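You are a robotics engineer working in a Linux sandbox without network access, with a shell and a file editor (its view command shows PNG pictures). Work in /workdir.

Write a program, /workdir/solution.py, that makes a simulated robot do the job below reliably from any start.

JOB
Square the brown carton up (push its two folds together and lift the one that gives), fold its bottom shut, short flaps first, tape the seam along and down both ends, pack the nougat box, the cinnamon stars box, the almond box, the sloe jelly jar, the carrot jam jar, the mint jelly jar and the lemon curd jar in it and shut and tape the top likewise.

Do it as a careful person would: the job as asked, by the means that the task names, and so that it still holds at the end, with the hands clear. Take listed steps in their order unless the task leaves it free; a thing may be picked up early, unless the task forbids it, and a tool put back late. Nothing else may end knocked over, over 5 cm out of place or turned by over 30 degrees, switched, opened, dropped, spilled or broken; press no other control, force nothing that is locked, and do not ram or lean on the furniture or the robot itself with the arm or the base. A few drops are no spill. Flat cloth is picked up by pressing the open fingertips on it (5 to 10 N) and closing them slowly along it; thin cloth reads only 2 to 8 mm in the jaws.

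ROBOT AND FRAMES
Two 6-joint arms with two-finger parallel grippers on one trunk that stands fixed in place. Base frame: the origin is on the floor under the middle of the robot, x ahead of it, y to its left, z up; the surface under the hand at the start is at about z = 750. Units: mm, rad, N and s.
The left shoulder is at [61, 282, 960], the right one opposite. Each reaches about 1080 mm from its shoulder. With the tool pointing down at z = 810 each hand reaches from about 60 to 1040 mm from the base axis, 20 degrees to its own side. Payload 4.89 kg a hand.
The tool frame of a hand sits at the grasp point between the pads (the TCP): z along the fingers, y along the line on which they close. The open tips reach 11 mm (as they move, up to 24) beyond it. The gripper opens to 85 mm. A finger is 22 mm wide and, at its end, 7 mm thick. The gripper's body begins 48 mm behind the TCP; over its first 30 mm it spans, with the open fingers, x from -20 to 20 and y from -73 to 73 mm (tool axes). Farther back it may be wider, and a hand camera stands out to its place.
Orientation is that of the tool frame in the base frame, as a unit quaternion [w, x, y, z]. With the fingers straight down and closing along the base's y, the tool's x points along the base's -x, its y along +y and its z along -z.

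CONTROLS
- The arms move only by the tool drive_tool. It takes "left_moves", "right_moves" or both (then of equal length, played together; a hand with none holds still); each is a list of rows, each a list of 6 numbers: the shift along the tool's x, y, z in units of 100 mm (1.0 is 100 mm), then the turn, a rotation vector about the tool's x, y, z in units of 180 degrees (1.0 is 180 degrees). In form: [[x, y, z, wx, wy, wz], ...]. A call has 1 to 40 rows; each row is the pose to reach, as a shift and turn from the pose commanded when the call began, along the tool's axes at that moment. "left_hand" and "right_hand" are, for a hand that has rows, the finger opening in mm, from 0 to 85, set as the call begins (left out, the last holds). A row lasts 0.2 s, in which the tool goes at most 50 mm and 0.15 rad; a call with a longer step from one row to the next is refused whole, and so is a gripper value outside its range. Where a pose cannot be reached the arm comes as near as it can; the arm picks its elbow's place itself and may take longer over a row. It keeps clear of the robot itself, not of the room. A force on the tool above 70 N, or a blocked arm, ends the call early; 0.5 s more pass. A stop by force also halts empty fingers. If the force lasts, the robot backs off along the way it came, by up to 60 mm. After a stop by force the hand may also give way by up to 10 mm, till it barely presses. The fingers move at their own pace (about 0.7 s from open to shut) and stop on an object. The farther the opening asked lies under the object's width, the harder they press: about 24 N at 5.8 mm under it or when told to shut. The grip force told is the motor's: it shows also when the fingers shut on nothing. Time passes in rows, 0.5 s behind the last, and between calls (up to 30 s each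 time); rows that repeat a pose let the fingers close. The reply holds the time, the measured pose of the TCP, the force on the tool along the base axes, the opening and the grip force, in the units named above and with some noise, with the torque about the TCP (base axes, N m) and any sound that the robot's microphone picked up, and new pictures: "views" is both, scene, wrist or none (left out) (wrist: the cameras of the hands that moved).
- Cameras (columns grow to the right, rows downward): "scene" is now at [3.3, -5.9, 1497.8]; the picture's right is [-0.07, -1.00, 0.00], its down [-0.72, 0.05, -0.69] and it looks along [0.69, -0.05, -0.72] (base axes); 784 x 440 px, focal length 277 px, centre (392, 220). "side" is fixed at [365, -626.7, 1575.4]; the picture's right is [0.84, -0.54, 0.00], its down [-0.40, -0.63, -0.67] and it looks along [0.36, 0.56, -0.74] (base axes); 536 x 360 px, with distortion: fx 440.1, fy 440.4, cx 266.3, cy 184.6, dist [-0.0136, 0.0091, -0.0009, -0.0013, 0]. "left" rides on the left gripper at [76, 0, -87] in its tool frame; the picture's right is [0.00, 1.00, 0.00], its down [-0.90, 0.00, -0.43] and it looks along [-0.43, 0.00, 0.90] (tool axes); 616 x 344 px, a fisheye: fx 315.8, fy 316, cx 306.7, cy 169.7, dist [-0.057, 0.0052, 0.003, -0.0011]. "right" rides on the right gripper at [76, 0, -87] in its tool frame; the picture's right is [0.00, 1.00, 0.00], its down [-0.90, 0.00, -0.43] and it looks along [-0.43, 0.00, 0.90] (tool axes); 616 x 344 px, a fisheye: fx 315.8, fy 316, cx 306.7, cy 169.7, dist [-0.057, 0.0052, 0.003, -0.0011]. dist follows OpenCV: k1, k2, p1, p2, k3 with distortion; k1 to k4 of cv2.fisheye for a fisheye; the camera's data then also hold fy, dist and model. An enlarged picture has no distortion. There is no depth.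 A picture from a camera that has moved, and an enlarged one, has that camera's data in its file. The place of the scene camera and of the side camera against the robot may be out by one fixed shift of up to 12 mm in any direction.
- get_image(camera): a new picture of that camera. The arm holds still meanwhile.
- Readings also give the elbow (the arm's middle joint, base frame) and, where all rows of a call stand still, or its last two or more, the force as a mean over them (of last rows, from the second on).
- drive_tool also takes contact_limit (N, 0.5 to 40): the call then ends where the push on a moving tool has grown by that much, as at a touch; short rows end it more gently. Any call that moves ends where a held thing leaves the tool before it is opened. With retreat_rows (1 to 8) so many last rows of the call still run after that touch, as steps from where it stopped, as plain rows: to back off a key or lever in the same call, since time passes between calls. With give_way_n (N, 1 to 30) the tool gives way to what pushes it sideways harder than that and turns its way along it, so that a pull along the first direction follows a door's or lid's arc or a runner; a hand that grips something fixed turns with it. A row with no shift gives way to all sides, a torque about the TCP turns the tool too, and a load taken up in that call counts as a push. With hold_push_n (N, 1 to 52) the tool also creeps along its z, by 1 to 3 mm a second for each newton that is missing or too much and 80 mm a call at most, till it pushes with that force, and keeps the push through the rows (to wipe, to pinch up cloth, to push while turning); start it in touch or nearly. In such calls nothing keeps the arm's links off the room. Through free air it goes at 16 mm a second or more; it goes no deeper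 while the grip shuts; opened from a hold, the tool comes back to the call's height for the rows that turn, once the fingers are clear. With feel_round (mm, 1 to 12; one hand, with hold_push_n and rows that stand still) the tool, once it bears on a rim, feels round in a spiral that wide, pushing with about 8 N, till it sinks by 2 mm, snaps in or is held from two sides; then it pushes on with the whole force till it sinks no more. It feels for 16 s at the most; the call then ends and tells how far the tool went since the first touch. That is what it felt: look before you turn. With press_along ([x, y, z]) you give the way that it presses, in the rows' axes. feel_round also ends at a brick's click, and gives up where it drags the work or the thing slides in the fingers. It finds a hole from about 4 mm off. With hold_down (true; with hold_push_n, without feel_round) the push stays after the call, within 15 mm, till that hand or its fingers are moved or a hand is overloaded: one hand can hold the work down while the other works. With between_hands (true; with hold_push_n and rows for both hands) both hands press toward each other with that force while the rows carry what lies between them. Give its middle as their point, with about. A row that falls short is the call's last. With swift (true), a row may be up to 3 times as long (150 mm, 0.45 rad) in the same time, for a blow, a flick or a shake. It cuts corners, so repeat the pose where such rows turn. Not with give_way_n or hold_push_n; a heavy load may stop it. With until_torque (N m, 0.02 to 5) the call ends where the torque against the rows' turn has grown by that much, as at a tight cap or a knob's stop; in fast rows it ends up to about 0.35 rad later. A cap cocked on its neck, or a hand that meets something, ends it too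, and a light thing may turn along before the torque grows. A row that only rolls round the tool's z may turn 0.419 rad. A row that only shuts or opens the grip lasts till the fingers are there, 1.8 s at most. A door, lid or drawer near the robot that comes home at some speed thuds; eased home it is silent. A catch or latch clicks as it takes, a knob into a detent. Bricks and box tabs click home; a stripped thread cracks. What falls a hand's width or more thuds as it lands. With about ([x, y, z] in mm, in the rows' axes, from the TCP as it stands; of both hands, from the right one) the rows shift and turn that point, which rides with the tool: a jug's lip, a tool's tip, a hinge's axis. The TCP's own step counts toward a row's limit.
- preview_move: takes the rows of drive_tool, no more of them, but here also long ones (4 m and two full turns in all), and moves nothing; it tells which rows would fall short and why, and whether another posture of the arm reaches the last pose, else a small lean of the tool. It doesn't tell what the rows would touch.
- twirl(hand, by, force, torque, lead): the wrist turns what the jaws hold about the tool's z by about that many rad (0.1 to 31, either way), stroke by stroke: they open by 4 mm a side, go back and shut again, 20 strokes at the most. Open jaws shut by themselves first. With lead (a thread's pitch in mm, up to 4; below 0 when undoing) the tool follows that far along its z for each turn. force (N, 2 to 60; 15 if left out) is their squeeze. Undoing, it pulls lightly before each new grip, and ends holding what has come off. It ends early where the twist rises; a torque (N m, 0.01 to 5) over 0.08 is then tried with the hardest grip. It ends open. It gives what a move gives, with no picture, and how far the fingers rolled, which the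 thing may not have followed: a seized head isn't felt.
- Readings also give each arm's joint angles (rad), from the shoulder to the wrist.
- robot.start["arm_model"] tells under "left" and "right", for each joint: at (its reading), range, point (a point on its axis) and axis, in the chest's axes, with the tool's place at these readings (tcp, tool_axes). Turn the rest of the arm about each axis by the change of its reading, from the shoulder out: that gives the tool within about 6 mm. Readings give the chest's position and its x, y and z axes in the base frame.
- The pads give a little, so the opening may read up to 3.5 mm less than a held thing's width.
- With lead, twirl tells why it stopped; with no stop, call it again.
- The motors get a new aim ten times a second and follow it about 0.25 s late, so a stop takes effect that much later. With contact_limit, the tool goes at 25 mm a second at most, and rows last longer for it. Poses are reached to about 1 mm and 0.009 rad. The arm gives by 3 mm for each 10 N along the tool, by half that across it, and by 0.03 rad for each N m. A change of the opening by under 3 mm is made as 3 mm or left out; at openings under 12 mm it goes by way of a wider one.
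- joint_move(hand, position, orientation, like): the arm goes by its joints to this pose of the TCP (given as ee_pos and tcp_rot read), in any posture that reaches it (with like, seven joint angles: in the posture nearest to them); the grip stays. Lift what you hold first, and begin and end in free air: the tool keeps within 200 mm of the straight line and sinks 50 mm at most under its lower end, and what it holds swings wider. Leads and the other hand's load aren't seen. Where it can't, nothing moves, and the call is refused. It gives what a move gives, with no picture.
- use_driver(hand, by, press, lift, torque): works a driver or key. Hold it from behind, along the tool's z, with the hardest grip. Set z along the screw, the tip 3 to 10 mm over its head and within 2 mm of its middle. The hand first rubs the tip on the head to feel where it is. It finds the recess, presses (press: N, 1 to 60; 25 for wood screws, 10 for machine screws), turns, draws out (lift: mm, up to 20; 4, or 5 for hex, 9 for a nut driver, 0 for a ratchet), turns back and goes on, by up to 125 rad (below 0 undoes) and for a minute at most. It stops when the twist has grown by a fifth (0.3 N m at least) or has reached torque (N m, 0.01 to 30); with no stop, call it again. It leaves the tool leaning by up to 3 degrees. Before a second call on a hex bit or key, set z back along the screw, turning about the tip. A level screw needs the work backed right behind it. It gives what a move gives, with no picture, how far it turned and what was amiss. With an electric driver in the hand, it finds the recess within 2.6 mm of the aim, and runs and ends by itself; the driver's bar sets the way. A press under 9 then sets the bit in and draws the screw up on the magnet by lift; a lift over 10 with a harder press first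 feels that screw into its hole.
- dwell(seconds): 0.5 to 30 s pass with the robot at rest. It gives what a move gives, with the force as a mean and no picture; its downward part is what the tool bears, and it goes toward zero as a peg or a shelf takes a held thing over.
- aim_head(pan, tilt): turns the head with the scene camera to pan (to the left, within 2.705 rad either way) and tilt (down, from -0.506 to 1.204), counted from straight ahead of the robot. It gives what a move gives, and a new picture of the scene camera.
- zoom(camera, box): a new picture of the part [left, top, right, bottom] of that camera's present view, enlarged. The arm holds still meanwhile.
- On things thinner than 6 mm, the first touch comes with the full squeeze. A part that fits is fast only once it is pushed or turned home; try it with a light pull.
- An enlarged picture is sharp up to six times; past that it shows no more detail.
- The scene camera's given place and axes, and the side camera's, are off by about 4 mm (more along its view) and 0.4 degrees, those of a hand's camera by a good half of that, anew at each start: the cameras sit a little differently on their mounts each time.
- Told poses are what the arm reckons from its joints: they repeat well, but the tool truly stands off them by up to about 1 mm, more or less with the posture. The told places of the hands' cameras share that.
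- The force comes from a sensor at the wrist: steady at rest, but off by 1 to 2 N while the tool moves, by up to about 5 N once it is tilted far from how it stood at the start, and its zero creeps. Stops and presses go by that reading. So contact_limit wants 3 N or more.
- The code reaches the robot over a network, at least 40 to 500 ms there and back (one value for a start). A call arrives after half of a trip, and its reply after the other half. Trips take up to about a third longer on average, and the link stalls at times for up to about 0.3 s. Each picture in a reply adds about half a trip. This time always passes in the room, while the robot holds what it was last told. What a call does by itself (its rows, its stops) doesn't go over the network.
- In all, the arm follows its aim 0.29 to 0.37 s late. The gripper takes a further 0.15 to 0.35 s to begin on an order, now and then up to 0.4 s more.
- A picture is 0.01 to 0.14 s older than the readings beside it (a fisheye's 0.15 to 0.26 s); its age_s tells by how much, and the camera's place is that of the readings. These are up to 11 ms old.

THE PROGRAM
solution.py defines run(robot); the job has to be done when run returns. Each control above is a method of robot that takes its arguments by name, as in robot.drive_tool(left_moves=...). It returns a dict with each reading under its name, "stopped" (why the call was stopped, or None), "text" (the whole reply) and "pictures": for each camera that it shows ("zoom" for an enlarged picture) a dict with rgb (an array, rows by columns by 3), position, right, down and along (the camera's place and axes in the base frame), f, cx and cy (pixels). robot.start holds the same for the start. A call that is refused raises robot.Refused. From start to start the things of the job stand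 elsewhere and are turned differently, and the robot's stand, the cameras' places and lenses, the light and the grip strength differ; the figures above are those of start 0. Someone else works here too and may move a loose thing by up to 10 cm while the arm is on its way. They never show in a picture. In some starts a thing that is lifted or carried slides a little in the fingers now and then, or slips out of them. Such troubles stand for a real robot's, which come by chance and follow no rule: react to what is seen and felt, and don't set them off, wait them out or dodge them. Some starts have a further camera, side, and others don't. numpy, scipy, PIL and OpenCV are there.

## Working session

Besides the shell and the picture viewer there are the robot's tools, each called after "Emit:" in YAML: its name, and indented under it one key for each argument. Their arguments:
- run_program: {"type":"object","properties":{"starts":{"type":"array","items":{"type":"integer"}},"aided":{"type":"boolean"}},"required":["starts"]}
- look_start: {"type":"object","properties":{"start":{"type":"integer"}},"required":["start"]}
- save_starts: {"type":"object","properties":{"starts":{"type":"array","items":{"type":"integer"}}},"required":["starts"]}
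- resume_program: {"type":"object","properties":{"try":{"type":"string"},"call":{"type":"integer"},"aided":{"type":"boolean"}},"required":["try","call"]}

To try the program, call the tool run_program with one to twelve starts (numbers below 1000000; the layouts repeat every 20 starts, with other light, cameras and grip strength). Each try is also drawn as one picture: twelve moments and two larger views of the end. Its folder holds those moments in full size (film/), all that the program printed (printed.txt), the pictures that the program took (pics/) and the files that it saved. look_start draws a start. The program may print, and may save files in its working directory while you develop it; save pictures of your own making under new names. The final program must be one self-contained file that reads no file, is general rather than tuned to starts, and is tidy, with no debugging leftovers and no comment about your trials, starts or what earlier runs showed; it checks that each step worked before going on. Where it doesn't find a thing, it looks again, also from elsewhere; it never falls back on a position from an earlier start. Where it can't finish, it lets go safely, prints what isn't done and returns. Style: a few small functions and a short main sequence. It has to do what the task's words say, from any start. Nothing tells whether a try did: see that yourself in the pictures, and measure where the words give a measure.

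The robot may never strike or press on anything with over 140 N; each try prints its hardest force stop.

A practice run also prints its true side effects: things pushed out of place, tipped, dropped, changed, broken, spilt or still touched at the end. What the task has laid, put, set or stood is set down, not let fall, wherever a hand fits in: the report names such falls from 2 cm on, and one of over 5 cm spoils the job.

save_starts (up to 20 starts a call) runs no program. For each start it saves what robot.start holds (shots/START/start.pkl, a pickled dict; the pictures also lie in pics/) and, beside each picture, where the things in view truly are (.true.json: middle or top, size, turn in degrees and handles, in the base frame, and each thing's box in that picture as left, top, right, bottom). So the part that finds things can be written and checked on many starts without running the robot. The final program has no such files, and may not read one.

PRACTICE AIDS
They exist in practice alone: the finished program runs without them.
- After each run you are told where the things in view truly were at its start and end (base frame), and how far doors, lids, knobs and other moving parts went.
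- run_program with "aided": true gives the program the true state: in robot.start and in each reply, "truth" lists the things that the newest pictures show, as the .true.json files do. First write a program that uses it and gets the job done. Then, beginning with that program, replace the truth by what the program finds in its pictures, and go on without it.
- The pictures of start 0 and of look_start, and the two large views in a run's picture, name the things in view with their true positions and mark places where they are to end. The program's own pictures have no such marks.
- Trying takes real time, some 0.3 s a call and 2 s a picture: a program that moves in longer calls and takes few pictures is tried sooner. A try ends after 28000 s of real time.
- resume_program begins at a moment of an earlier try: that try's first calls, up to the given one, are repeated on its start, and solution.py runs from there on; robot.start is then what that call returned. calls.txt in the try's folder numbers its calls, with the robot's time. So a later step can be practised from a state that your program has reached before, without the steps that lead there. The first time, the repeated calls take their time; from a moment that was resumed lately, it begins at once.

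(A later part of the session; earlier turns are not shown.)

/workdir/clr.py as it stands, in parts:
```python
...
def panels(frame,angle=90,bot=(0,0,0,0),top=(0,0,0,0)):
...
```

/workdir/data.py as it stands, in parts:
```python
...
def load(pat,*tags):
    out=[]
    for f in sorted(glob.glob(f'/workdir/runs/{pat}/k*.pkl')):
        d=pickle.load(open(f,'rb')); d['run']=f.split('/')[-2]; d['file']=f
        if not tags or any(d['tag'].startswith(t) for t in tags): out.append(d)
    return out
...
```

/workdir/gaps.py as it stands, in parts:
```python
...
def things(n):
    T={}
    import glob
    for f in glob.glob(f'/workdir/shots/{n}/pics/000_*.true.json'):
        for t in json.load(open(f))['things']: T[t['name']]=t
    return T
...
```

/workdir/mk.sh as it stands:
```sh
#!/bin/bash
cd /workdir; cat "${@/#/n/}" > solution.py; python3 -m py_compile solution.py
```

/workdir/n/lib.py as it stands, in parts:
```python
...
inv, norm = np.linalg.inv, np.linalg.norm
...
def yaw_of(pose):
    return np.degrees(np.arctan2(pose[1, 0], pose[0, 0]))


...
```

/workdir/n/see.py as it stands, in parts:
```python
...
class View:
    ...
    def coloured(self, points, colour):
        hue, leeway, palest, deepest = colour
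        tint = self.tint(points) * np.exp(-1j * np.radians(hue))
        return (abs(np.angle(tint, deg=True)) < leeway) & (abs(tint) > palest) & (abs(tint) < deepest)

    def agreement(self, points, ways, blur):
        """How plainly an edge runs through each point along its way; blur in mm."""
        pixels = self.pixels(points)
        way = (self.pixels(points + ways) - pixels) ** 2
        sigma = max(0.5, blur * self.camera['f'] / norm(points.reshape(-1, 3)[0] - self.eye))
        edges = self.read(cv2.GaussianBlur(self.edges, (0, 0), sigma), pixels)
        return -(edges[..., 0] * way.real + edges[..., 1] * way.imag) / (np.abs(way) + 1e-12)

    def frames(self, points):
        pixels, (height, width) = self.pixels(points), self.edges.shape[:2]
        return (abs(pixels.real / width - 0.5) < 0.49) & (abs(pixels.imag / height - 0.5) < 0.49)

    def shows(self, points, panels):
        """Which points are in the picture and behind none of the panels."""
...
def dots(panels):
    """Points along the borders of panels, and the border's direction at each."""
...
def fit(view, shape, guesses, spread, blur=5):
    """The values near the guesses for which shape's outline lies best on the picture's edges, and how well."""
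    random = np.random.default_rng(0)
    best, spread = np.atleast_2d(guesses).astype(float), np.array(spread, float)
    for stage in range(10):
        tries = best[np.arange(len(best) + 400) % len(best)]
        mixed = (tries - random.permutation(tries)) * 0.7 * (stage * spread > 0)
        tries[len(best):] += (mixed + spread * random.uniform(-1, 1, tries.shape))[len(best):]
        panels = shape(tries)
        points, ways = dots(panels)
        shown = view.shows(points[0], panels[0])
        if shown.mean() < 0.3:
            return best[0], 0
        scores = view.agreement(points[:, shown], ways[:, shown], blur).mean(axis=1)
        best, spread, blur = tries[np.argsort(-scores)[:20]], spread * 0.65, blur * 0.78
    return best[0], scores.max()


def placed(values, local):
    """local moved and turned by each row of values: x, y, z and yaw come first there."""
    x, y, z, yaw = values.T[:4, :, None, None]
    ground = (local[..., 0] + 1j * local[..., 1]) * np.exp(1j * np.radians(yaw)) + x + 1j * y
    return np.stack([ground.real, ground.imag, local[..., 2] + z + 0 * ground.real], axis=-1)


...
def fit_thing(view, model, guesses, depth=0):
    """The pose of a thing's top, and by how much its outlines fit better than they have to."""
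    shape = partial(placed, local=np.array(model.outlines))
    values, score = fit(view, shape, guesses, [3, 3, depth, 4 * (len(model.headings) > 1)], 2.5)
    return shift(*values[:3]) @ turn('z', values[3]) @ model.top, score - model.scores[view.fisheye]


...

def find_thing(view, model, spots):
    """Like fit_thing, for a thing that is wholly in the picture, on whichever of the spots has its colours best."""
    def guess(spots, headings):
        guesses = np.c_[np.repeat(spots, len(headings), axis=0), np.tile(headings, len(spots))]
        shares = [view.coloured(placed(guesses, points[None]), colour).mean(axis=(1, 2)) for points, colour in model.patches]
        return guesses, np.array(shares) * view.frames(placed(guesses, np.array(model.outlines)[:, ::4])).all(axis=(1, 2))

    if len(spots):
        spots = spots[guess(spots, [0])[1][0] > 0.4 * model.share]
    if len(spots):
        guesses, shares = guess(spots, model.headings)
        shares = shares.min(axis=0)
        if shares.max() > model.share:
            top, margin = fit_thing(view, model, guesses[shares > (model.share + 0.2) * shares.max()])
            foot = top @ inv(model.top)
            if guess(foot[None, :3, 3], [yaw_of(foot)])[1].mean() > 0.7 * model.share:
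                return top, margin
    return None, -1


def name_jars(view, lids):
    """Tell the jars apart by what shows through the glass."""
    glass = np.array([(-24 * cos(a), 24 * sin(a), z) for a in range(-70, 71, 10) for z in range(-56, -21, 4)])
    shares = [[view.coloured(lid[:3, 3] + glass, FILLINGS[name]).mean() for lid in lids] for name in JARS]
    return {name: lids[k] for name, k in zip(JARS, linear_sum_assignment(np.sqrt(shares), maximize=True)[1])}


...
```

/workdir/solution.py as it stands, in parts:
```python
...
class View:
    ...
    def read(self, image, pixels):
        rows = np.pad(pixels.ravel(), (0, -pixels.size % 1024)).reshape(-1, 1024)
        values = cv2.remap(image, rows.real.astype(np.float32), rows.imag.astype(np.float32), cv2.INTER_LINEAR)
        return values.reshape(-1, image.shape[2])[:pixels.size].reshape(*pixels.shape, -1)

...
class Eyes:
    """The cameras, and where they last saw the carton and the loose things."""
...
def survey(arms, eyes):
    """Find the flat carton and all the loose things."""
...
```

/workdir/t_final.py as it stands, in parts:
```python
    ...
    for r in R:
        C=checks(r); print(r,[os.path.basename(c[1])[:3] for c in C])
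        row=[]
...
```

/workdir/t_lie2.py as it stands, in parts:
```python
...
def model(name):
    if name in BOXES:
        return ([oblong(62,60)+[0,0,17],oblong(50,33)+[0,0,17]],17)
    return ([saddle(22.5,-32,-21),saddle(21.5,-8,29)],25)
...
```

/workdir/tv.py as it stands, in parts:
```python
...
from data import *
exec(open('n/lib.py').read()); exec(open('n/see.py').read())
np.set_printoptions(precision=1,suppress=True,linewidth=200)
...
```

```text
truly, at the start (base frame, mm): nougat box middle [556.0, -412.0, 792.0], turned 80.0 degrees; brown carton inside top [563.0, 87.0, 838.0], turned -90.0 degrees; cinnamon stars box middle [669.0, -412.0, 792.0], turned -132.0 degrees; almond box middle [769.0, -380.0, 792.0], turned -90.0 degrees; sloe jelly jar middle [500.0, 222.0, 794.0], turned -95.0 degrees; carrot jam jar middle [556.0, 335.0, 794.0], turned 108.0 degrees; mint jelly jar middle [654.0, 286.0, 794.0], turned 81.0 degrees; lemon curd jar middle [742.0, 348.0, 794.0], turned -23.0 degrees; red tape gun middle [608.0, -254.0, 791.0], turned 3.0 degrees; brown carton left bottom flap middle [524.0, 120.0, 770.0], turned to 0.0 degrees (shut 90.0, open 0.0); brown carton left wall middle [605.0, 120.0, 770.0], turned to 2.0 degrees (shut 90.0, open 0.0); brown carton front bottom flap middle [520.0, 87.0, 764.0], turned to -0.0 degrees (shut 90.0, open 0.0); brown carton back wall middle [605.0, -58.0, 773.0], turned to 178.0 degrees (shut 90.0, open 0.0); brown carton back bottom flap middle [520.0, -58.0, 773.0], turned to 0.0 degrees (shut 90.0, open 0.0); brown carton left top flap middle [686.0, 120.0, 770.0], turned to 0.0 degrees (shut 90.0, open 0.0); brown carton right top flap middle [686.0, -90.0, 766.0], turned to -0.0 degrees (shut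 90.0, open 0.0)
truly, at the end (base frame, mm): brown carton middle [552.0, -74.0, 812.0], turned 178.0 degrees; nougat box middle [556.0, 49.0, 795.0], turned -2.0 degrees; brown carton inside top [554.0, 0.0, 770.0], turned 178.0 degrees; cinnamon stars box middle [552.0, -45.0, 795.0], turned 178.0 degrees; almond box middle [554.0, 1.0, 795.0], turned 177.0 degrees; sloe jelly jar middle [491.0, 33.0, 801.0], turned -133.0 degrees; carrot jam jar middle [490.0, -24.0, 801.0], turned 111.0 degrees; mint jelly jar middle [622.0, 30.0, 801.0], turned 85.0 degrees; lemon curd jar middle [621.0, -31.0, 801.0], turned -32.0 degrees; red tape gun middle [611.0, -253.0, 791.0], turned 3.0 degrees; brown carton front top flap middle [553.0, -37.0, 860.0], turned to 90.3 degrees (shut 90.0, open 0.0); brown carton back top flap middle [556.0, 38.0, 860.0], turned to 90.3 degrees (shut 90.0, open 0.0); brown carton right top flap middle [484.0, 3.0, 856.0], turned to 90.0 degrees (shut 90.0, open 0.0); brown carton back wall middle [557.0, 75.0, 812.0], turned to 90.1 degrees (shut 90.0, open 0.0); brown carton left top flap middle [624.0, -2.0, 856.0], turned to 90.0 degrees (shut 90.0, open 0.0)
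truly, parts that move: brown carton left bottom flap turns from 90 (shut) to 0 (open) degrees: 0 at the start, -1.7 to 99.1 on the way, 89.7 at the end; brown carton left wall turns from 90 (shut) to 0 (open) degrees: 2 at the start, 2 to 95.1 on the way, 89.9 at the end; brown carton front bottom flap turns from 90 (shut) to 0 (open) degrees: -0 at the start, -0.5 to 90.3 on the way, 90 at the end; brown carton back wall turns from 90 (shut) to 0 (open) degrees: 178 at the start, 84.9 to 178 on the way, 90.1 at the end; brown carton back bottom flap turns from 90 (shut) to 0 (open) degrees: 0 at the start, -0.8 to 90.6 on the way, 90 at the end; brown carton left top flap turns from 90 (shut) to 0 (open) degrees: 0 at the start, 0 to 96.2 on the way, 90 at the end; brown carton right top flap turns from 90 (shut) to 0 (open) degrees: -0 at the start, -0 to 96.7 on the way, 90 at the end; brown carton right bottom flap turns from 90 (shut) to 0 (open) degrees: -0 at the start, -0 to 99.4 on the way, 89.9 at the end
The carton is packed and taped.

start 313: the program ran to its end; ended at 518 s after 241 calls; force stops 0; side effects: none; picture: runs/049_start313/film.png
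truly, at the start (base frame, mm): nougat box middle [611.0, -325.0, 792.0], turned -143.0 degrees; brown carton inside top [613.0, 137.0, 838.0], turned -90.0 degrees; cinnamon stars box middle [753.0, -330.0, 792.0], turned -90.0 degrees; almond box middle [828.0, -367.0, 792.0], turned 14.0 degrees; sloe jelly jar middle [677.0, 387.0, 794.0], turned 116.0 degrees; carrot jam jar middle [592.0, 359.0, 794.0], turned 45.0 degrees; mint jelly jar middle [796.0, 404.0, 794.0], turned 7.0 degrees; lemon curd jar middle [746.0, 303.0, 794.0], turned 130.0 degrees; red tape gun middle [658.0, -204.0, 791.0], turned 3.0 degrees; brown carton left bottom flap middle [574.0, 170.0, 770.0], turned to 0.0 degrees (shut 90.0, open 0.0); brown carton left wall middle [655.0, 170.0, 770.0], turned to 2.0 degrees (shut 90.0, open 0.0); brown carton front bottom flap middle [570.0, 137.0, 764.0], turned to -0.0 degrees (shut 90.0, open 0.0); brown carton back bottom flap middle [570.0, -8.0, 773.0], turned to 0.0 degrees (shut 90.0, open 0.0); brown carton back wall middle [655.0, -8.0, 773.0], turned to 178.0 degrees (shut 90.0, open 0.0); brown carton left top flap middle [736.0, 170.0, 770.0], turned to 0.0 degrees (shut 90.0, open 0.0); brown carton back top flap middle [740.0, -8.0, 773.0], turned to 0.0 degrees (shut 90.0, open 0.0)
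truly, at the end (base frame, mm): brown carton middle [606.0, -35.0, 812.0], turned 178.0 degrees; nougat box middle [608.0, 87.0, 795.0], turned 178.0 degrees; brown carton inside top [609.0, 39.0, 770.0], turned 178.0 degrees; cinnamon stars box middle [604.0, -7.0, 795.0], turned -2.0 degrees; almond box middle [606.0, 40.0, 795.0], turned -2.0 degrees; sloe jelly jar middle [539.0, 10.0, 801.0], turned 120.0 degrees; carrot jam jar middle [541.0, 71.0, 801.0], turned 37.0 degrees; mint jelly jar middle [671.0, 6.0, 801.0], turned -2.0 degrees; lemon curd jar middle [672.0, 64.0, 801.0], turned 133.0 degrees; red tape gun middle [660.0, -202.0, 791.0], turned 3.0 degrees; brown carton back top flap middle [610.0, 76.0, 860.0], turned to 90.3 degrees (shut 90.0, open 0.0); brown carton back wall middle [611.0, 113.0, 812.0], turned to 90.1 degrees (shut 90.0, open 0.0); brown carton right top flap middle [539.0, 42.0, 856.0], turned to 90.0 degrees (shut 90.0, open 0.0); brown carton front top flap middle [607.0, 2.0, 860.0], turned to 90.3 degrees (shut 90.0, open 0.0); brown carton left top flap middle [678.0, 37.0, 856.0], turned to 90.0 degrees (shut 90.0, open 0.0)
truly, parts that move: brown carton left bottom flap turns from 90 (shut) to 0 (open) degrees: 0 at the start, -0.7 to 98.4 on the way, 89.7 at the end; brown carton left wall turns from 90 (shut) to 0 (open) degrees: 2 at the start, 2 to 95.2 on the way, 89.9 at the end; brown carton front bottom flap turns from 90 (shut) to 0 (open) degrees: -0 at the start, -1.4 to 90.3 on the way, 90 at the end; brown carton back bottom flap turns from 90 (shut) to 0 (open) degrees: 0 at the start, -1.5 to 90.6 on the way, 90 at the end; brown carton back wall turns from 90 (shut) to 0 (open) degrees: 178 at the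 start, 84.8 to 178 on the way, 90.1 at the end; brown carton left top flap turns from 90 (shut) to 0 (open) degrees: 0 at the start, 0 to 96.3 on the way, 90 at the end; brown carton back top flap turns from 90 (shut) to 0 (open) degrees: 0 at the start, -35.6 to 90.7 on the way, 90.3 at the end; brown carton right bottom flap turns from 90 (shut) to 0 (open) degrees: -0 at the start, -0 to 99.5 on the way, 89.9 at the end
Trouble: stopped in row 6 (right hand): the held thing left the tool; the commanded pose is now the measured one
The carton is packed and taped.

start 314: the program ran to its end; ended at 690 s after 288 calls; force stops 0; side effects: none; picture: runs/049_start314/film.png
truly, at the start (base frame, mm): brown carton middle [649.0, 102.0, 764.0], turned -90.0 degrees; nougat box middle [612.0, -365.0, 792.0], turned 34.0 degrees; brown carton inside top [607.0, 102.0, 838.0], turned -90.0 degrees; cinnamon stars box middle [745.0, -366.0, 792.0], turned -90.0 degrees; almond box middle [811.0, -367.0, 792.0], turned -90.0 degrees; sloe jelly jar middle [827.0, 370.0, 794.0], turned 162.0 degrees; carrot jam jar middle [615.0, 295.0, 794.0], turned -74.0 degrees; mint jelly jar middle [539.0, 282.0, 794.0], turned 78.0 degrees; lemon curd jar middle [718.0, 270.0, 794.0], turned -20.0 degrees; red tape gun middle [651.0, -240.0, 791.0], turned 3.0 degrees; brown carton left bottom flap middle [568.0, 135.0, 770.0], turned to 0.0 degrees (shut 90.0, open 0.0); brown carton right top flap middle [729.0, -76.0, 766.0], turned to -0.0 degrees (shut 90.0, open 0.0); brown carton left wall middle [649.0, 134.0, 770.0], turned to 2.0 degrees (shut 90.0, open 0.0); brown carton right wall middle [648.0, -76.0, 766.0], turned to 2.0 degrees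 (shut 90.0, open 0.0); brown carton front bottom flap middle [564.0, 102.0, 764.0], turned to -0.0 degrees (shut 90.0, open 0.0); brown carton back top flap middle [733.0, -44.0, 773.0], turned to 0.0 degrees (shut 90.0, open 0.0)
truly, at the end (base frame, mm): brown carton middle [595.0, -68.0, 812.0], turned 177.0 degrees; nougat box middle [598.0, 54.0, 795.0], turned -3.0 degrees; brown carton inside top [598.0, 6.0, 770.0], turned 177.0 degrees; cinnamon stars box middle [594.0, -42.0, 795.0], turned 177.0 degrees; almond box middle [596.0, 8.0, 795.0], turned 177.0 degrees; sloe jelly jar middle [662.0, -27.0, 801.0], turned 152.0 degrees; carrot jam jar middle [529.0, -20.0, 801.0], turned -56.0 degrees; mint jelly jar middle [534.0, 40.0, 801.0], turned 62.0 degrees; lemon curd jar middle [666.0, 31.0, 801.0], turned -17.0 degrees; red tape gun middle [657.0, -239.0, 791.0], turned 3.0 degrees; brown carton front top flap middle [596.0, -31.0, 860.0], turned to 90.3 degrees (shut 90.0, open 0.0); brown carton back top flap middle [600.0, 43.0, 860.0], turned to 90.3 degrees (shut 90.0, open 0.0); brown carton back wall middle [602.0, 80.0, 812.0], turned to 90.0 degrees (shut 90.0, open 0.0); brown carton right top flap middle [528.0, 9.0, 856.0], turned to 90.0 degrees (shut 90.0, open 0.0); brown carton left top flap middle [668.0, 3.0, 856.0], turned to 90.0 degrees (shut 90.0, open 0.0)
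truly, parts that move: brown carton left bottom flap turns from 90 (shut) to 0 (open) degrees: 0 at the start, -1.7 to 98.8 on the way, 89.7 at the end; brown carton right top flap turns from 90 (shut) to 0 (open) degrees: -0 at the start, -0 to 97.9 on the way, 90 at the end; brown carton left wall turns from 90 (shut) to 0 (open) degrees: 2 at the start, 2 to 95.2 on the way, 89.9 at the end; brown carton right wall turns from 90 (shut) to 0 (open) degrees: 2 at the start, 2 to 92.5 on the way, 90 at the end; brown carton front bottom flap turns from 90 (shut) to 0 (open) degrees: -0 at the start, -1.2 to 90.3 on the way, 90 at the end; brown carton back top flap turns from 90 (shut) to 0 (open) degrees: 0 at the start, -35.4 to 90.8 on the way, 90.3 at the end; brown carton right bottom flap turns from 90 (shut) to 0 (open) degrees: -0 at the start, -0 to 100.3 on the way, 89.9 at the end; brown carton back wall turns from 90 (shut) to 0 (open) degrees: 178 at the start, 84.8 to 178 on the way, 90 at the end
Trouble: stopped in row 8 (right hand): the held thing left the tool; the commanded pose is now the measured one
Trouble: stopped in row 7 (left hand): the held thing left the tool; the commanded pose is now the measured one
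Trouble: stopped in row 6 (right hand): the held thing left the tool; the commanded pose is now the measured one
The carton is packed and taped.

start 318: the program did not end by itself; ended at 3 s after 3 calls; force stops 0; side effects: none; picture: runs/049_start318/film.png
truly, at the start (base frame, mm): brown carton middle [551.0, 150.0, 764.0], turned -90.0 degrees; nougat box middle [580.0, -318.0, 792.0], turned -90.0 degrees; brown carton inside top [509.0, 150.0, 838.0], turned -90.0 degrees; cinnamon stars box middle [646.0, -318.0, 792.0], turned -90.0 degrees; almond box middle [715.0, -335.0, 792.0], turned 83.0 degrees; sloe jelly jar middle [694.0, 357.0, 794.0], turned 6.0 degrees; carrot jam jar middle [474.0, 334.0, 794.0], turned -88.0 degrees; mint jelly jar middle [578.0, 390.0, 794.0], turned 141.0 degrees; lemon curd jar middle [614.0, 300.0, 794.0], turned -10.0 degrees; red tape gun middle [552.0, -191.0, 791.0], turned 3.0 degrees; brown carton right bottom flap middle [469.0, -27.0, 766.0], turned to -0.0 degrees (shut 90.0, open 0.0); brown carton back wall middle [550.0, 5.0, 773.0], turned to 178.0 degrees (shut 90.0, open 0.0); brown carton back bottom flap middle [465.0, 6.0, 773.0], turned to 0.0 degrees (shut 90.0, open 0.0); brown carton back top flap middle [635.0, 5.0, 773.0], turned to 0.0 degrees (shut 90.0, open 0.0); parcel work board middle [560.0, 33.0, 756.0], turned -90.0 degrees; brown carton left wall middle [551.0, 183.0, 770.0], turned to 2.0 degrees (shut 90.0, open 0.0)
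truly, at the end (base frame, mm): brown carton middle [551.0, 150.0, 764.0], turned -90.0 degrees; nougat box middle [580.0, -318.0, 792.0], turned -90.0 degrees; brown carton inside top [509.0, 150.0, 838.0], turned -90.0 degrees; cinnamon stars box middle [646.0, -318.0, 792.0], turned -90.0 degrees; almond box middle [715.0, -335.0, 792.0], turned 83.0 degrees; sloe jelly jar middle [694.0, 357.0, 794.0], turned 6.0 degrees; carrot jam jar middle [474.0, 334.0, 794.0], turned -88.0 degrees; mint jelly jar middle [578.0, 390.0, 794.0], turned 141.0 degrees; lemon curd jar middle [614.0, 300.0, 794.0], turned -10.0 degrees; red tape gun middle [552.0, -191.0, 791.0], turned 3.0 degrees; brown carton left wall middle [551.0, 183.0, 770.0], turned to 2.0 degrees (shut 90.0, open 0.0); brown carton left bottom flap middle [470.0, 183.0, 770.0], turned to 0.0 degrees (shut 90.0, open 0.0); brown carton left top flap middle [632.0, 182.0, 770.0], turned to 0.0 degrees (shut 90.0, open 0.0); brown carton front bottom flap middle [466.0, 151.0, 764.0], turned to -0.0 degrees (shut 90.0, open 0.0); brown carton front top flap middle [636.0, 150.0, 764.0], turned to -0.0 degrees (shut 90.0, open 0.0)
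truly, parts that move: brown carton right bottom flap turns from 90 (shut) to 0 (open) degrees: -0 at the start, -0 to -0 on the way, -0 at the end; brown carton back wall turns from 90 (shut) to 0 (open) degrees: 178 at the start, 178 to 178 on the way, 178 at the end; brown carton back bottom flap turns from 90 (shut) to 0 (open) degrees: 0 at the start, 0 to 0 on the way, 0 at the end; brown carton back top flap turns from 90 (shut) to 0 (open) degrees: 0 at the start, 0 to 0 on the way, 0 at the end; brown carton left wall turns from 90 (shut) to 0 (open) degrees: 2 at the start, 2 to 2 on the way, 2 at the end; brown carton left bottom flap turns from 90 (shut) to 0 (open) degrees: 0 at the start, 0 to 0 on the way, 0 at the end; brown carton left top flap turns from 90 (shut) to 0 (open) degrees: 0 at the start, 0 to 0 on the way, 0 at the end; brown carton front bottom flap turns from 90 (shut) to 0 (open) degrees: -0 at the start, -0 to -0 on the way, -0 at the end

start 319: the program ran to its end; ended at 468 s after 228 calls; force stops 0; side effects: none; picture: runs/049_start319/film.png
truly, at the start (base frame, mm): brown carton middle [555.0, 137.0, 764.0], turned -90.0 degrees; nougat box middle [507.0, -314.0, 792.0], turned 170.0 degrees; brown carton inside top [513.0, 137.0, 838.0], turned -90.0 degrees; cinnamon stars box middle [634.0, -357.0, 792.0], turned 108.0 degrees; almond box middle [719.0, -330.0, 792.0], turned -90.0 degrees; sloe jelly jar middle [659.0, 302.0, 794.0], turned 71.0 degrees; carrot jam jar middle [637.0, 379.0, 794.0], turned -60.0 degrees; mint jelly jar middle [539.0, 406.0, 794.0], turned 53.0 degrees; lemon curd jar middle [450.0, 315.0, 794.0], turned -62.0 degrees; red tape gun middle [558.0, -204.0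, 791.0], turned 3.0 degrees; brown carton back wall middle [555.0, -8.0, 773.0], turned to 178.0 degrees (shut 90.0, open 0.0); brown carton back bottom flap middle [470.0, -7.0, 773.0], turned to 0.0 degrees (shut 90.0, open 0.0); brown carton back top flap middle [640.0, -8.0, 773.0], turned to 0.0 degrees (shut 90.0, open 0.0); parcel work board middle [565.0, 20.0, 756.0], turned -90.0 degrees; brown carton left top flap middle [636.0, 170.0, 770.0], turned to 0.0 degrees (shut 90.0, open 0.0); brown carton left wall middle [555.0, 170.0, 770.0], turned to 2.0 degrees (shut 90.0, open 0.0)
truly, at the end (base frame, mm): brown carton middle [530.0, -42.0, 812.0], turned 177.0 degrees; nougat box middle [535.0, 79.0, 795.0], turned 177.0 degrees; brown carton inside top [534.0, 33.0, 770.0], turned 177.0 degrees; cinnamon stars box middle [531.0, -14.0, 795.0], turned 177.0 degrees; almond box middle [533.0, 27.0, 795.0], turned -3.0 degrees; sloe jelly jar middle [596.0, -1.0, 801.0], turned 76.0 degrees; carrot jam jar middle [599.0, 55.0, 801.0], turned -57.0 degrees; mint jelly jar middle [468.0, 6.0, 801.0], turned 56.0 degrees; lemon curd jar middle [470.0, 65.0, 801.0], turned -70.0 degrees; red tape gun middle [561.0, -204.0, 791.0], turned 3.0 degrees; brown carton back top flap middle [536.0, 70.0, 860.0], turned to 90.3 degrees (shut 90.0, open 0.0); brown carton back wall middle [538.0, 107.0, 812.0], turned to 89.9 degrees (shut 90.0, open 0.0); brown carton front top flap middle [532.0, -5.0, 860.0], turned to 90.3 degrees (shut 90.0, open 0.0); brown carton right top flap middle [464.0, 36.0, 856.0], turned to 90.0 degrees (shut 90.0, open 0.0); brown carton left top flap middle [604.0, 30.0, 856.0], turned to 90.0 degrees (shut 90.0, open 0.0)
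truly, parts that move: brown carton back wall turns from 90 (shut) to 0 (open) degrees: 178 at the start, 85.1 to 178 on the way, 89.9 at the end; brown carton back bottom flap turns from 90 (shut) to 0 (open) degrees: 0 at the start, -1.5 to 90.6 on the way, 90.1 at the end; brown carton back top flap turns from 90 (shut) to 0 (open) degrees: 0 at the start, -35.8 to 90.8 on the way, 90.3 at the end; brown carton left top flap turns from 90 (shut) to 0 (open) degrees: 0 at the start, 0 to 97.3 on the way, 90 at the end; brown carton left wall turns from 90 (shut) to 0 (open) degrees: 2 at the start, 2 to 94.9 on the way, 90.1 at the end; brown carton left bottom flap turns from 90 (shut) to 0 (open) degrees: 0 at the start, -1.9 to 98.1 on the way, 89.7 at the end; brown carton front bottom flap turns from 90 (shut) to 0 (open) degrees: -0 at the start, -1.5 to 90.3 on the way, 90 at the end; brown carton front top flap turns from 90 (shut) to 0 (open) degrees: -0 at the start, -34.9 to 90.3 on the way, 90.3 at the end
The carton is packed and taped.

start 305: the program ran to its end; ended at 607 s after 274 calls; force stops 0; side effects: none; picture: runs/049_start305/film.png
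truly, at the start (base frame, mm): brown carton middle [555.0, 87.0, 764.0], turned -90.0 degrees; nougat box middle [522.0, -408.0, 792.0], turned -81.0 degrees; brown carton inside top [513.0, 87.0, 838.0], turned -90.0 degrees; cinnamon stars box middle [636.0, -403.0, 792.0], turned 94.0 degrees; almond box middle [719.0, -380.0, 792.0], turned -90.0 degrees; sloe jelly jar middle [686.0, 287.0, 794.0], turned 40.0 degrees; carrot jam jar middle [510.0, 288.0, 794.0], turned -151.0 degrees; mint jelly jar middle [600.0, 263.0, 794.0], turned 149.0 degrees; lemon curd jar middle [711.0, 150.0, 794.0], turned -177.0 degrees; red tape gun middle [558.0, -254.0, 791.0], turned 3.0 degrees; brown carton back top flap middle [640.0, -58.0, 773.0], turned to 0.0 degrees (shut 90.0, open 0.0); brown carton back wall middle [555.0, -58.0, 773.0], turned to 178.0 degrees (shut 90.0, open 0.0); brown carton right bottom flap middle [474.0, -90.0, 766.0], turned to -0.0 degrees (shut 90.0, open 0.0); brown carton back bottom flap middle [470.0, -57.0, 773.0], turned to 0.0 degrees (shut 90.0, open 0.0); parcel work board middle [565.0, -30.0, 756.0], turned -90.0 degrees; brown carton left top flap middle [636.0, 120.0, 770.0], turned to 0.0 degrees (shut 90.0, open 0.0)
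truly, at the end (base frame, mm): brown carton middle [529.0, -76.0, 812.0], turned 176.0 degrees; nougat box middle [537.0, 43.0, 795.0], turned -4.0 degrees; brown carton inside top [534.0, -2.0, 770.0], turned 176.0 degrees; cinnamon stars box middle [530.0, -49.0, 795.0], turned 176.0 degrees; almond box middle [533.0, -2.0, 795.0], turned -4.0 degrees; sloe jelly jar middle [601.0, 23.0, 801.0], turned 42.0 degrees; carrot jam jar middle [471.0, 32.0, 801.0], turned -161.0 degrees; mint jelly jar middle [468.0, -26.0, 801.0], turned 152.0 degrees; lemon curd jar middle [599.0, -35.0, 801.0], turned -127.0 degrees; red tape gun middle [570.0, -251.0, 791.0], turned 3.0 degrees; brown carton front top flap middle [531.0, -39.0, 860.0], turned to 90.3 degrees (shut 90.0, open 0.0); brown carton left top flap middle [603.0, -7.0, 856.0], turned to 90.0 degrees (shut 90.0, open 0.0); brown carton back top flap middle [535.0, 35.0, 860.0], turned to 90.3 degrees (shut 90.0, open 0.0); brown carton back wall middle [538.0, 72.0, 812.0], turned to 90.3 degrees (shut 90.0, open 0.0); brown carton right top flap middle [464.0, 3.0, 856.0], turned to 90.0 degrees (shut 90.0, open 0.0)
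truly, parts that move: brown carton back top flap turns from 90 (shut) to 0 (open) degrees: 0 at the start, -35.6 to 90.8 on the way, 90.3 at the end; brown carton back wall turns from 90 (shut) to 0 (open) degrees: 178 at the start, 85.6 to 178 on the way, 90.3 at the end; brown carton right bottom flap turns from 90 (shut) to 0 (open) degrees: -0 at the start, -0 to 99.1 on the way, 89.9 at the end; brown carton back bottom flap turns from 90 (shut) to 0 (open) degrees: 0 at the start, -1.5 to 90.6 on the way, 90 at the end; brown carton left top flap turns from 90 (shut) to 0 (open) degrees: 0 at the start, 0 to 97.5 on the way, 90 at the end; brown carton left wall turns from 90 (shut) to 0 (open) degrees: 2 at the start, 2 to 94.4 on the way, 89.7 at the end; brown carton left bottom flap turns from 90 (shut) to 0 (open) degrees: 0 at the start, -1.9 to 98.5 on the way, 89.7 at the end; brown carton right wall turns from 90 (shut) to 0 (open) degrees: 2 at the start, 2 to 92.5 on the way, 89.7 at the end
Trouble: the tape does not lie along the seam and down both ends
The carton is packed and taped.

start 317: the program ran to its end; ended at 498 s after 230 calls; force stops 0; side effects: none; picture: runs/049_start317/film.png
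truly, at the start (base frame, mm): brown carton middle [599.0, 32.0, 764.0], turned -90.0 degrees; nougat box middle [553.0, -463.0, 792.0], turned 3.0 degrees; brown carton inside top [557.0, 32.0, 838.0], turned -90.0 degrees; cinnamon stars box middle [748.0, -118.0, 792.0], turned -73.0 degrees; almond box middle [700.0, -426.0, 792.0], turned 12.0 degrees; sloe jelly jar middle [773.0, 302.0, 794.0], turned -153.0 degrees; carrot jam jar middle [521.0, 233.0, 794.0], turned 78.0 degrees; mint jelly jar middle [741.0, 185.0, 794.0], turned -158.0 degrees; lemon curd jar middle [619.0, 267.0, 794.0], turned -23.0 degrees; brown carton back bottom flap middle [514.0, -112.0, 773.0], turned to 0.0 degrees (shut 90.0, open 0.0); brown carton back wall middle [599.0, -113.0, 773.0], turned to 178.0 degrees (shut 90.0, open 0.0); red tape gun middle [601.0, -309.0, 791.0], turned 3.0 degrees; parcel work board middle [609.0, -86.0, 756.0], turned -90.0 degrees; brown carton back top flap middle [684.0, -113.0, 773.0], turned to 0.0 degrees (shut 90.0, open 0.0); brown carton left bottom flap middle [518.0, 65.0, 770.0], turned to 0.0 degrees (shut 90.0, open 0.0); brown carton left wall middle [600.0, 65.0, 770.0], turned to 2.0 degrees (shut 90.0, open 0.0)
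truly, at the end (base frame, mm): brown carton middle [551.0, -77.0, 812.0], turned 177.0 degrees; nougat box middle [558.0, 46.0, 795.0], turned -3.0 degrees; brown carton inside top [555.0, -2.0, 770.0], turned 177.0 degrees; cinnamon stars box middle [554.0, -48.0, 795.0], turned 176.0 degrees; almond box middle [556.0, -3.0, 795.0], turned -4.0 degrees; sloe jelly jar middle [619.0, -34.0, 801.0], turned -166.0 degrees; carrot jam jar middle [492.0, 32.0, 801.0], turned 69.0 degrees; mint jelly jar middle [623.0, 25.0, 801.0], turned -124.0 degrees; lemon curd jar middle [488.0, -26.0, 801.0], turned -20.0 degrees; red tape gun middle [607.0, -311.0, 791.0], turned 2.0 degrees; brown carton front top flap middle [553.0, -40.0, 860.0], turned to 90.3 degrees (shut 90.0, open 0.0); brown carton back top flap middle [557.0, 35.0, 860.0], turned to 90.3 degrees (shut 90.0, open 0.0); brown carton left top flap middle [625.0, -6.0, 856.0], turned to 90.0 degrees (shut 90.0, open 0.0); brown carton right top flap middle [486.0, 2.0, 856.0], turned to 90.0 degrees (shut 90.0, open 0.0); brown carton back wall middle [560.0, 72.0, 812.0], turned to 90.2 degrees (shut 90.0, open 0.0); parcel work board middle [609.0, -86.0, 756.0], turned -90.0 degrees
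truly, parts that move: brown carton back bottom flap turns from 90 (shut) to 0 (open) degrees: 0 at the start, -1.5 to 90.6 on the way, 90 at the end; brown carton back wall turns from 90 (shut) to 0 (open) degrees: 178 at the start, 85.4 to 178 on the way, 90.2 at the end; brown carton back top flap turns from 90 (shut) to 0 (open) degrees: 0 at the start, -35.3 to 90.9 on the way, 90.3 at the end; brown carton left bottom flap turns from 90 (shut) to 0 (open) degrees: 0 at the start, -2.2 to 99.1 on the way, 89.7 at the end; brown carton left wall turns from 90 (shut) to 0 (open) degrees: 2 at the start, 2 to 94.6 on the way, 89.8 at the end; brown carton right bottom flap turns from 90 (shut) to 0 (open) degrees: -0 at the start, -0 to 100 on the way, 89.9 at the end; brown carton front bottom flap turns from 90 (shut) to 0 (open) degrees: -0 at the start, -1.5 to 90.3 on the way, 90 at the end; brown carton right top flap turns from 90 (shut) to 0 (open) degrees: -0 at the start, -0 to 99 on the way, 90 at the end
The carton is packed and taped.

start 311: the program ran to its end; ended at 536 s after 243 calls; force stops 0; side effects: none; picture: runs/049_start311/film.png
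truly, at the start (base frame, mm): brown carton middle [601.0, 24.0, 764.0], turned -90.0 degrees; nougat box middle [629.0, -443.0, 792.0], turned -90.0 degrees; brown carton inside top [558.0, 25.0, 838.0], turned -90.0 degrees; cinnamon stars box middle [701.0, -467.0, 792.0], turned 61.0 degrees; almond box middle [761.0, -444.0, 792.0], turned -90.0 degrees; sloe jelly jar middle [717.0, 283.0, 794.0], turned -167.0 degrees; carrot jam jar middle [580.0, 245.0, 794.0], turned -106.0 degrees; mint jelly jar middle [670.0, 184.0, 794.0], turned -19.0 degrees; lemon curd jar middle [749.0, 171.0, 794.0], turned 167.0 degrees; red tape gun middle [601.0, -317.0, 791.0], turned 3.0 degrees; brown carton back wall middle [599.0, -120.0, 773.0], turned to 178.0 degrees (shut 90.0, open 0.0); brown carton back bottom flap middle [514.0, -120.0, 773.0], turned to 0.0 degrees (shut 90.0, open 0.0); brown carton back top flap middle [684.0, -121.0, 773.0], turned to 0.0 degrees (shut 90.0, open 0.0); parcel work board middle [610.0, -93.0, 756.0], turned -90.0 degrees; brown carton left bottom flap middle [520.0, 58.0, 770.0], turned to 0.0 degrees (shut 90.0, open 0.0); brown carton left wall middle [601.0, 57.0, 770.0], turned to 2.0 degrees (shut 90.0, open 0.0)
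truly, at the end (base frame, mm): brown carton middle [550.0, -77.0, 812.0], turned 176.0 degrees; nougat box middle [559.0, 46.0, 795.0], turned -3.0 degrees; brown carton inside top [555.0, -3.0, 770.0], turned 176.0 degrees; cinnamon stars box middle [552.0, -47.0, 795.0], turned 176.0 degrees; almond box middle [556.0, -1.0, 795.0], turned 176.0 degrees; sloe jelly jar middle [623.0, 24.0, 801.0], turned -164.0 degrees; carrot jam jar middle [492.0, 33.0, 801.0], turned -116.0 degrees; mint jelly jar middle [489.0, -25.0, 801.0], turned -32.0 degrees; lemon curd jar middle [620.0, -34.0, 801.0], turned 163.0 degrees; red tape gun middle [605.0, -315.0, 791.0], turned 2.0 degrees; brown carton front top flap middle [553.0, -40.0, 860.0], turned to 90.3 degrees (shut 90.0, open 0.0); brown carton back top flap middle [558.0, 34.0, 860.0], turned to 90.3 degrees (shut 90.0, open 0.0); brown carton left top flap middle [625.0, -8.0, 856.0], turned to 90.0 degrees (shut 90.0, open 0.0); brown carton right top flap middle [486.0, 2.0, 856.0], turned to 90.0 degrees (shut 90.0, open 0.0); brown carton back wall middle [560.0, 71.0, 812.0], turned to 90.1 degrees (shut 90.0, open 0.0); parcel work board middle [610.0, -93.0, 756.0], turned -90.0 degrees
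truly, parts that move: brown carton back wall turns from 90 (shut) to 0 (open) degrees: 178 at the start, 85.2 to 178 on the way, 90.1 at the end; brown carton back bottom flap turns from 90 (shut) to 0 (open) degrees: 0 at the start, -1.5 to 90.6 on the way, 90 at the end; brown carton back top flap turns from 90 (shut) to 0 (open) degrees: 0 at the start, -36 to 90.8 on the way, 90.3 at the end; brown carton left bottom flap turns from 90 (shut) to 0 (open) degrees: 0 at the start, -2.1 to 98.8 on the way, 89.7 at the end; brown carton left wall turns from 90 (shut) to 0 (open) degrees: 2 at the start, 2 to 94.8 on the way, 89.9 at the end; brown carton right bottom flap turns from 90 (shut) to 0 (open) degrees: -0 at the start, -0 to 99.2 on the way, 89.8 at the end; brown carton left top flap turns from 90 (shut) to 0 (open) degrees: 0 at the start, 0 to 96.7 on the way, 90 at the end; brown carton right wall turns from 90 (shut) to 0 (open) degrees: 2 at the start, 2 to 92.5 on the way, 89.9 at the end
Trouble: the roller found no hold on the carton
The carton is packed and taped.

start 301: the program ran to its end; ended at 504 s after 230 calls; force stops 0; side effects: none; picture: runs/049_start301/film.png
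truly, at the start (base frame, mm): nougat box middle [713.0, -376.0, 792.0], turned 77.0 degrees; brown carton inside top [663.0, 87.0, 838.0], turned -90.0 degrees; cinnamon stars box middle [647.0, -380.0, 792.0], turned 107.0 degrees; almond box middle [869.0, -380.0, 792.0], turned -90.0 degrees; sloe jelly jar middle [879.0, 241.0, 794.0], turned -22.0 degrees; carrot jam jar middle [881.0, 356.0, 794.0], turned 144.0 degrees; mint jelly jar middle [604.0, 316.0, 794.0], turned 100.0 degrees; lemon curd jar middle [760.0, 267.0, 794.0], turned -14.0 degrees; brown carton back bottom flap middle [620.0, -58.0, 773.0], turned to 0.0 degrees (shut 90.0, open 0.0); red tape gun middle [708.0, -254.0, 791.0], turned 3.0 degrees; brown carton left bottom flap middle [624.0, 120.0, 770.0], turned to 0.0 degrees (shut 90.0, open 0.0); brown carton back wall middle [705.0, -58.0, 773.0], turned to 178.0 degrees (shut 90.0, open 0.0); brown carton front bottom flap middle [620.0, 87.0, 764.0], turned to -0.0 degrees (shut 90.0, open 0.0); brown carton left wall middle [705.0, 120.0, 770.0], turned to 2.0 degrees (shut 90.0, open 0.0); parcel work board middle [715.0, -30.0, 756.0], turned -90.0 degrees; brown carton right top flap middle [786.0, -90.0, 766.0], turned to -0.0 degrees (shut 90.0, open 0.0)
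truly, at the end (base frame, mm): brown carton middle [653.0, -75.0, 812.0], turned 179.0 degrees; nougat box middle [655.0, 48.0, 795.0], turned 178.0 degrees; brown carton inside top [655.0, -1.0, 770.0], turned 179.0 degrees; cinnamon stars box middle [652.0, -46.0, 795.0], turned 178.0 degrees; almond box middle [653.0, 1.0, 795.0], turned 178.0 degrees; sloe jelly jar middle [720.0, 28.0, 801.0], turned -15.0 degrees; carrot jam jar middle [718.0, -29.0, 801.0], turned 138.0 degrees; mint jelly jar middle [589.0, 32.0, 801.0], turned 92.0 degrees; lemon curd jar middle [588.0, -28.0, 801.0], turned -10.0 degrees; red tape gun middle [712.0, -255.0, 791.0], turned 4.0 degrees; brown carton front top flap middle [654.0, -38.0, 860.0], turned to 90.3 degrees (shut 90.0, open 0.0); brown carton right top flap middle [585.0, 1.0, 856.0], turned to 90.0 degrees (shut 90.0, open 0.0); brown carton back top flap middle [656.0, 37.0, 860.0], turned to 90.3 degrees (shut 90.0, open 0.0); brown carton back wall middle [656.0, 74.0, 812.0], turned to 90.1 degrees (shut 90.0, open 0.0)
truly, parts that move: brown carton back bottom flap turns from 90 (shut) to 0 (open) degrees: 0 at the start, -0.7 to 90.6 on the way, 90 at the end; brown carton left bottom flap turns from 90 (shut) to 0 (open) degrees: 0 at the start, -2 to 98.8 on the way, 89.7 at the end; brown carton back wall turns from 90 (shut) to 0 (open) degrees: 178 at the start, 84.8 to 178 on the way, 90.1 at the end; brown carton front bottom flap turns from 90 (shut) to 0 (open) degrees: -0 at the start, -1.5 to 90.3 on the way, 90 at the end; brown carton left wall turns from 90 (shut) to 0 (open) degrees: 2 at the start, 2 to 95.2 on the way, 89.9 at the end; brown carton right top flap turns from 90 (shut) to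 0 (open) degrees: -0 at the start, -0 to 98.4 on the way, 90 at the end; brown carton right bottom flap turns from 90 (shut) to 0 (open) degrees: -0 at the start, -0 to 99 on the way, 89.9 at the end; brown carton back top flap turns from 90 (shut) to 0 (open) degrees: 0 at the start, -36.3 to 90.9 on the way, 90.3 at the end
The carton is packed and taped.
```

```bash
cd /workdir; ls runs/049_start318 runs/049_start318/pics | paste -s; cat runs/049_start318/printed.txt runs/049_start318/calls.txt; free -m; cat /sys/fs/cgroup/memory.max /sys/fs/cgroup/memory.peak /sys/fs/cgroup/memory.events 2>&1; dmesg 2>/dev/null | tail -5; ulimit -a | grep -i 'mem\|virt'; cat runs/049_start318/pics/003_zoom.json
```

```text
runs/049_start318:	calls.txt	film	film.png	pics	printed.txt	solution.py		runs/049_start318/pics:	000_left.json	000_left.png	000_right.json	000_right.png	000_scene.json	000_scene.png	000_side.json	000_side.png	002_zoom.json	002_zoom.png	003_zoom.json	003_zoom.png
1 2.6 s drive_tool
2 2.7 s zoom
3 3.2 s zoom
               total        used        free      shared  buff/cache   available
Mem:            3984         291        3764          13         106        3693
Swap:              0           0           0
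cat: /sys/fs/cgroup/memory.max: No such file or directory
cat: /sys/fs/cgroup/memory.peak: No such file or directory
cat: /sys/fs/cgroup/memory.events: No such file or directory
max locked memory           (kbytes, -l) 8192
max memory size             (kbytes, -m) unlimited
virtual memory              (kbytes, -v) unlimited
{"position": [1.6, 11.4, 1496.0], "right": [0.1289, -0.9917, 0.0], "down": [-0.729, -0.0948, -0.6779], "along": [0.6722, 0.0874, -0.7352], "f": 566.6, "cx": 387.6, "cy": 203.1, "age_s": 0.045}
```

```bash
cd /workdir && cat > t_mem.py <<'E'
import sys,json,cv2,numpy as np,resource,time,tracemalloc
exec(open('solution.py').read())
r=sys.argv[1]
def pic(n):
    j=json.load(open(f'{r}/pics/{n}.json')); j['rgb']=cv2.imread(f'{r}/pics/{n}.png')[...,::-1].copy(); return j
import glob,os
Z=iter(sorted(os.path.basename(f)[:-4] for f in glob.glob(r+'/pics/*zoom.png')))
class R:
    start={'pictures':{'scene':pic('000_scene')}}
    def zoom(s,**k): return {'pictures':{'zoom':pic(next(Z))}}
class A:
    robot=R()
    def park(s,*a): pass
def wrap(f):
    def g(*a,**k):
        tracemalloc.reset_peak(); t=time.time(); o=f(*a,**k); print(f.__name__,a[1] if f.__name__=='seek' else '',round(tracemalloc.get_traced_memory()[1]/1e6),'MB',round(time.time()-t,1),'s'); return o
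    return g
tracemalloc.start()
Eyes.seek=wrap(Eyes.seek); fit_carton=wrap(fit_carton)
e=Eyes(A()); survey(A(),e)
print({k[:5]:np.round(v[:2,3]).tolist() for k,v in e.things.items()}); print('max rss MB',resource.getrusage(resource.RUSAGE_SELF).ru_maxrss//1024)
E
python3 t_mem.py runs/049_start318; python3 t_mem.py runs/049_start306 | tail -6
```

```text
fit_carton  66 MB 0.3 s
seek tape gun 240 MB 0.5 s
seek sloe jelly jar 62 MB 0.1 s
seek carrot jam jar 61 MB 0.1 s
seek mint jelly jar 60 MB 0.1 s
seek lemon curd jar 59 MB 0.1 s
seek nougat box 101 MB 0.2 s
seek cinnamon stars box 99 MB 0.1 s
seek almond box 1140 MB 2.0 s
{'tape ': [593.0, -182.0], 'sloe ': [695.0, 353.0], 'carro': [475.0, 329.0], 'mint ': [578.0, 386.0], 'lemon': [615.0, 296.0], 'nouga': [583.0, -319.0], 'cinna': [650.0, -321.0], 'almon': [720.0, -339.0]}
max rss MB 1211
seek lemon curd jar 60 MB 0.1 s
seek nougat box 103 MB 0.2 s
seek cinnamon stars box 101 MB 0.1 s
seek almond box 405 MB 0.7 s
{'tape ': [682.0, -191.0], 'sloe ': [722.0, 347.0], 'carro': [604.0, 362.0], 'mint ': [810.0, 318.0], 'lemon': [552.0, 286.0], 'nouga': [626.0, -354.0], 'cinna': [737.0, -325.0], 'almon': [802.0, -327.0]}
max rss MB 530
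```

```bash
cd /workdir && python3 - <<'E'
def sub(f,a,b):
    s=open(f).read(); assert s.count(a)==1,(f,a,s.count(a)); open(f,'w').write(s.replace(a,b))
sub('n/see.py','''        """How plainly an edge runs through each point along its way; blur in mm."""
        pixels = self.pixels(points)
        way = (self.pixels(points + ways) - pixels) ** 2
        sigma = max(0.5, blur * self.camera['f'] / norm(points.reshape(-1, 3)[0] - self.eye))
        edges = self.read(cv2.GaussianBlur(self.edges, (0, 0), sigma), pixels)
''','''        """How plainly an edge runs through each point along its way; blur in pixels."""
        pixels = self.pixels(points)
        way = (self.pixels(points + ways) - pixels) ** 2
        edges = self.read(cv2.GaussianBlur(self.edges, (0, 0), max(0.5, blur)), pixels)
''')
sub('n/see.py','''        panels = shape(tries)
        points, ways = dots(panels)
        shown = view.shows(points[0], panels[0])
        if shown.mean() < 0.3:
            return best[0], 0
        scores = view.agreement(points[:, shown], ways[:, shown], blur).mean(axis=1)
''','''        panels = shape(tries[:1])
        outline = dots(panels)[0][0]
        shown = view.shows(outline, panels[0])
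        if shown.mean() < 0.3:
            return best[0], 0
        per_mm = view.camera['f'] / norm(outline[shown][0] - view.eye)
        batches = (dots(shape(batch)) for batch in np.array_split(tries, len(tries) // 1500 + 1))
        scores = np.concatenate([view.agreement(points[:, shown], ways[:, shown], blur * per_mm).mean(axis=1)
                                 for points, ways in batches])
''')
s=open('n/see.py').read()
a=s.index('def find_thing('); b=s.index('def name_jars(')
s=s[:a]+'''def colour_shares(view, model, spots, heading):
    """How much of each patch has its colour if the thing is on each of the spots; nothing if it would jut out of the picture."""
    guesses = np.c_[spots, [heading] * len(spots)]
    shares = [view.coloured(placed(guesses, points[None]), colour).mean(axis=(1, 2)) for points, colour in model.patches]
    return np.array(shares) * view.frames(placed(guesses, np.array(model.outlines)[:, ::4])).all(axis=(1, 2))


def find_thing(view, model, spots):
    """Like fit_thing, for a thing on whichever of the spots has its colours best."""
    if len(spots):
        spots = spots[colour_shares(view, model, spots, 0)[0] > 0.4 * model.share]
    if len(spots):
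        shares = np.array([colour_shares(view, model, spots, heading).min(axis=0) for heading in model.headings]).T
        if shares.max() > model.share:
            spot, heading = np.nonzero(shares > (model.share + 0.2) * shares.max())
            top, margin = fit_thing(view, model, np.c_[spots[spot], np.array(model.headings)[heading]])
            foot = top @ inv(model.top)
            if colour_shares(view, model, foot[None, :3, 3], yaw_of(foot)).mean() > 0.7 * model.share:
                return top, margin
    return None, -1


'''+s[b:]
open('n/see.py','w').write(s)
E
./mk.sh lib.py see.py eyes.py open.py shut.py pack.py main.py; python3 t_mem.py runs/049_start318; for r in runs/049_start*; do python3 t_mem.py $r 2>&1 | tail -1; done | paste -s
```

```text
fit_carton  64 MB 0.4 s
seek tape gun 109 MB 0.4 s
seek sloe jelly jar 62 MB 0.1 s
seek carrot jam jar 61 MB 0.1 s
seek mint jelly jar 60 MB 0.1 s
seek lemon curd jar 60 MB 0.1 s
seek nougat box 101 MB 0.2 s
seek cinnamon stars box 99 MB 0.2 s
seek almond box 98 MB 1.5 s
{'tape ': [593.0, -182.0], 'sloe ': [695.0, 353.0], 'carro': [475.0, 329.0], 'mint ': [578.0, 386.0], 'lemon': [615.0, 296.0], 'nouga': [583.0, -319.0], 'cinna': [650.0, -321.0], 'almon': [720.0, -339.0]}
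max rss MB 236
max rss MB 264	max rss MB 238	max rss MB 264	AttributeError: 'A' object has no attribute 'move'	max rss MB 264	max rss MB 264	max rss MB 238	max rss MB 237	max rss MB 264	max rss MB 239	max rss MB 236	max rss MB 237
```

```bash
cd /workdir && python3 t_final.py 049 2>&1 | tail -14; sed -i "s/C=checks(r); print(r,\[os.path.basename(c\[1\])\[:3\] for c in C\])/C=checks(r); print(r,[os.path.basename(c[1])[:3] for c in C])\n        if not C: continue/" t_final.py; python3 t_final.py 049 | cut -c9-
```

```text
runs/049_start306 ['152', '314', '324', '362']
runs/049_start307 ['120', '286']
runs/049_start308 ['108', '274']
runs/049_start310 ['107', '269']
runs/049_start311 ['113', '282']
runs/049_start313 ['105', '279']
runs/049_start314 ['108', '332']
runs/049_start317 ['104', '267']
runs/049_start318 []
Traceback (most recent call last):
  File "/workdir/t_final.py", line 19, in <module>
    for t,(z,l) in zip(('bottom','top'),(C[0],C[-1])):
                                         ~^^^
IndexError: list index out of range
_start301 ['105', '268']
_start305 ['104', '315']
_start306 ['152', '314', '324', '362']
_start307 ['120', '286']
_start308 ['108', '274']
_start310 ['107', '269']
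_start311 ['113', '282']
_start313 ['105', '279']
_start314 ['108', '332']
_start317 ['104', '267']
_start318 []
_start319 ['102', '264']
```

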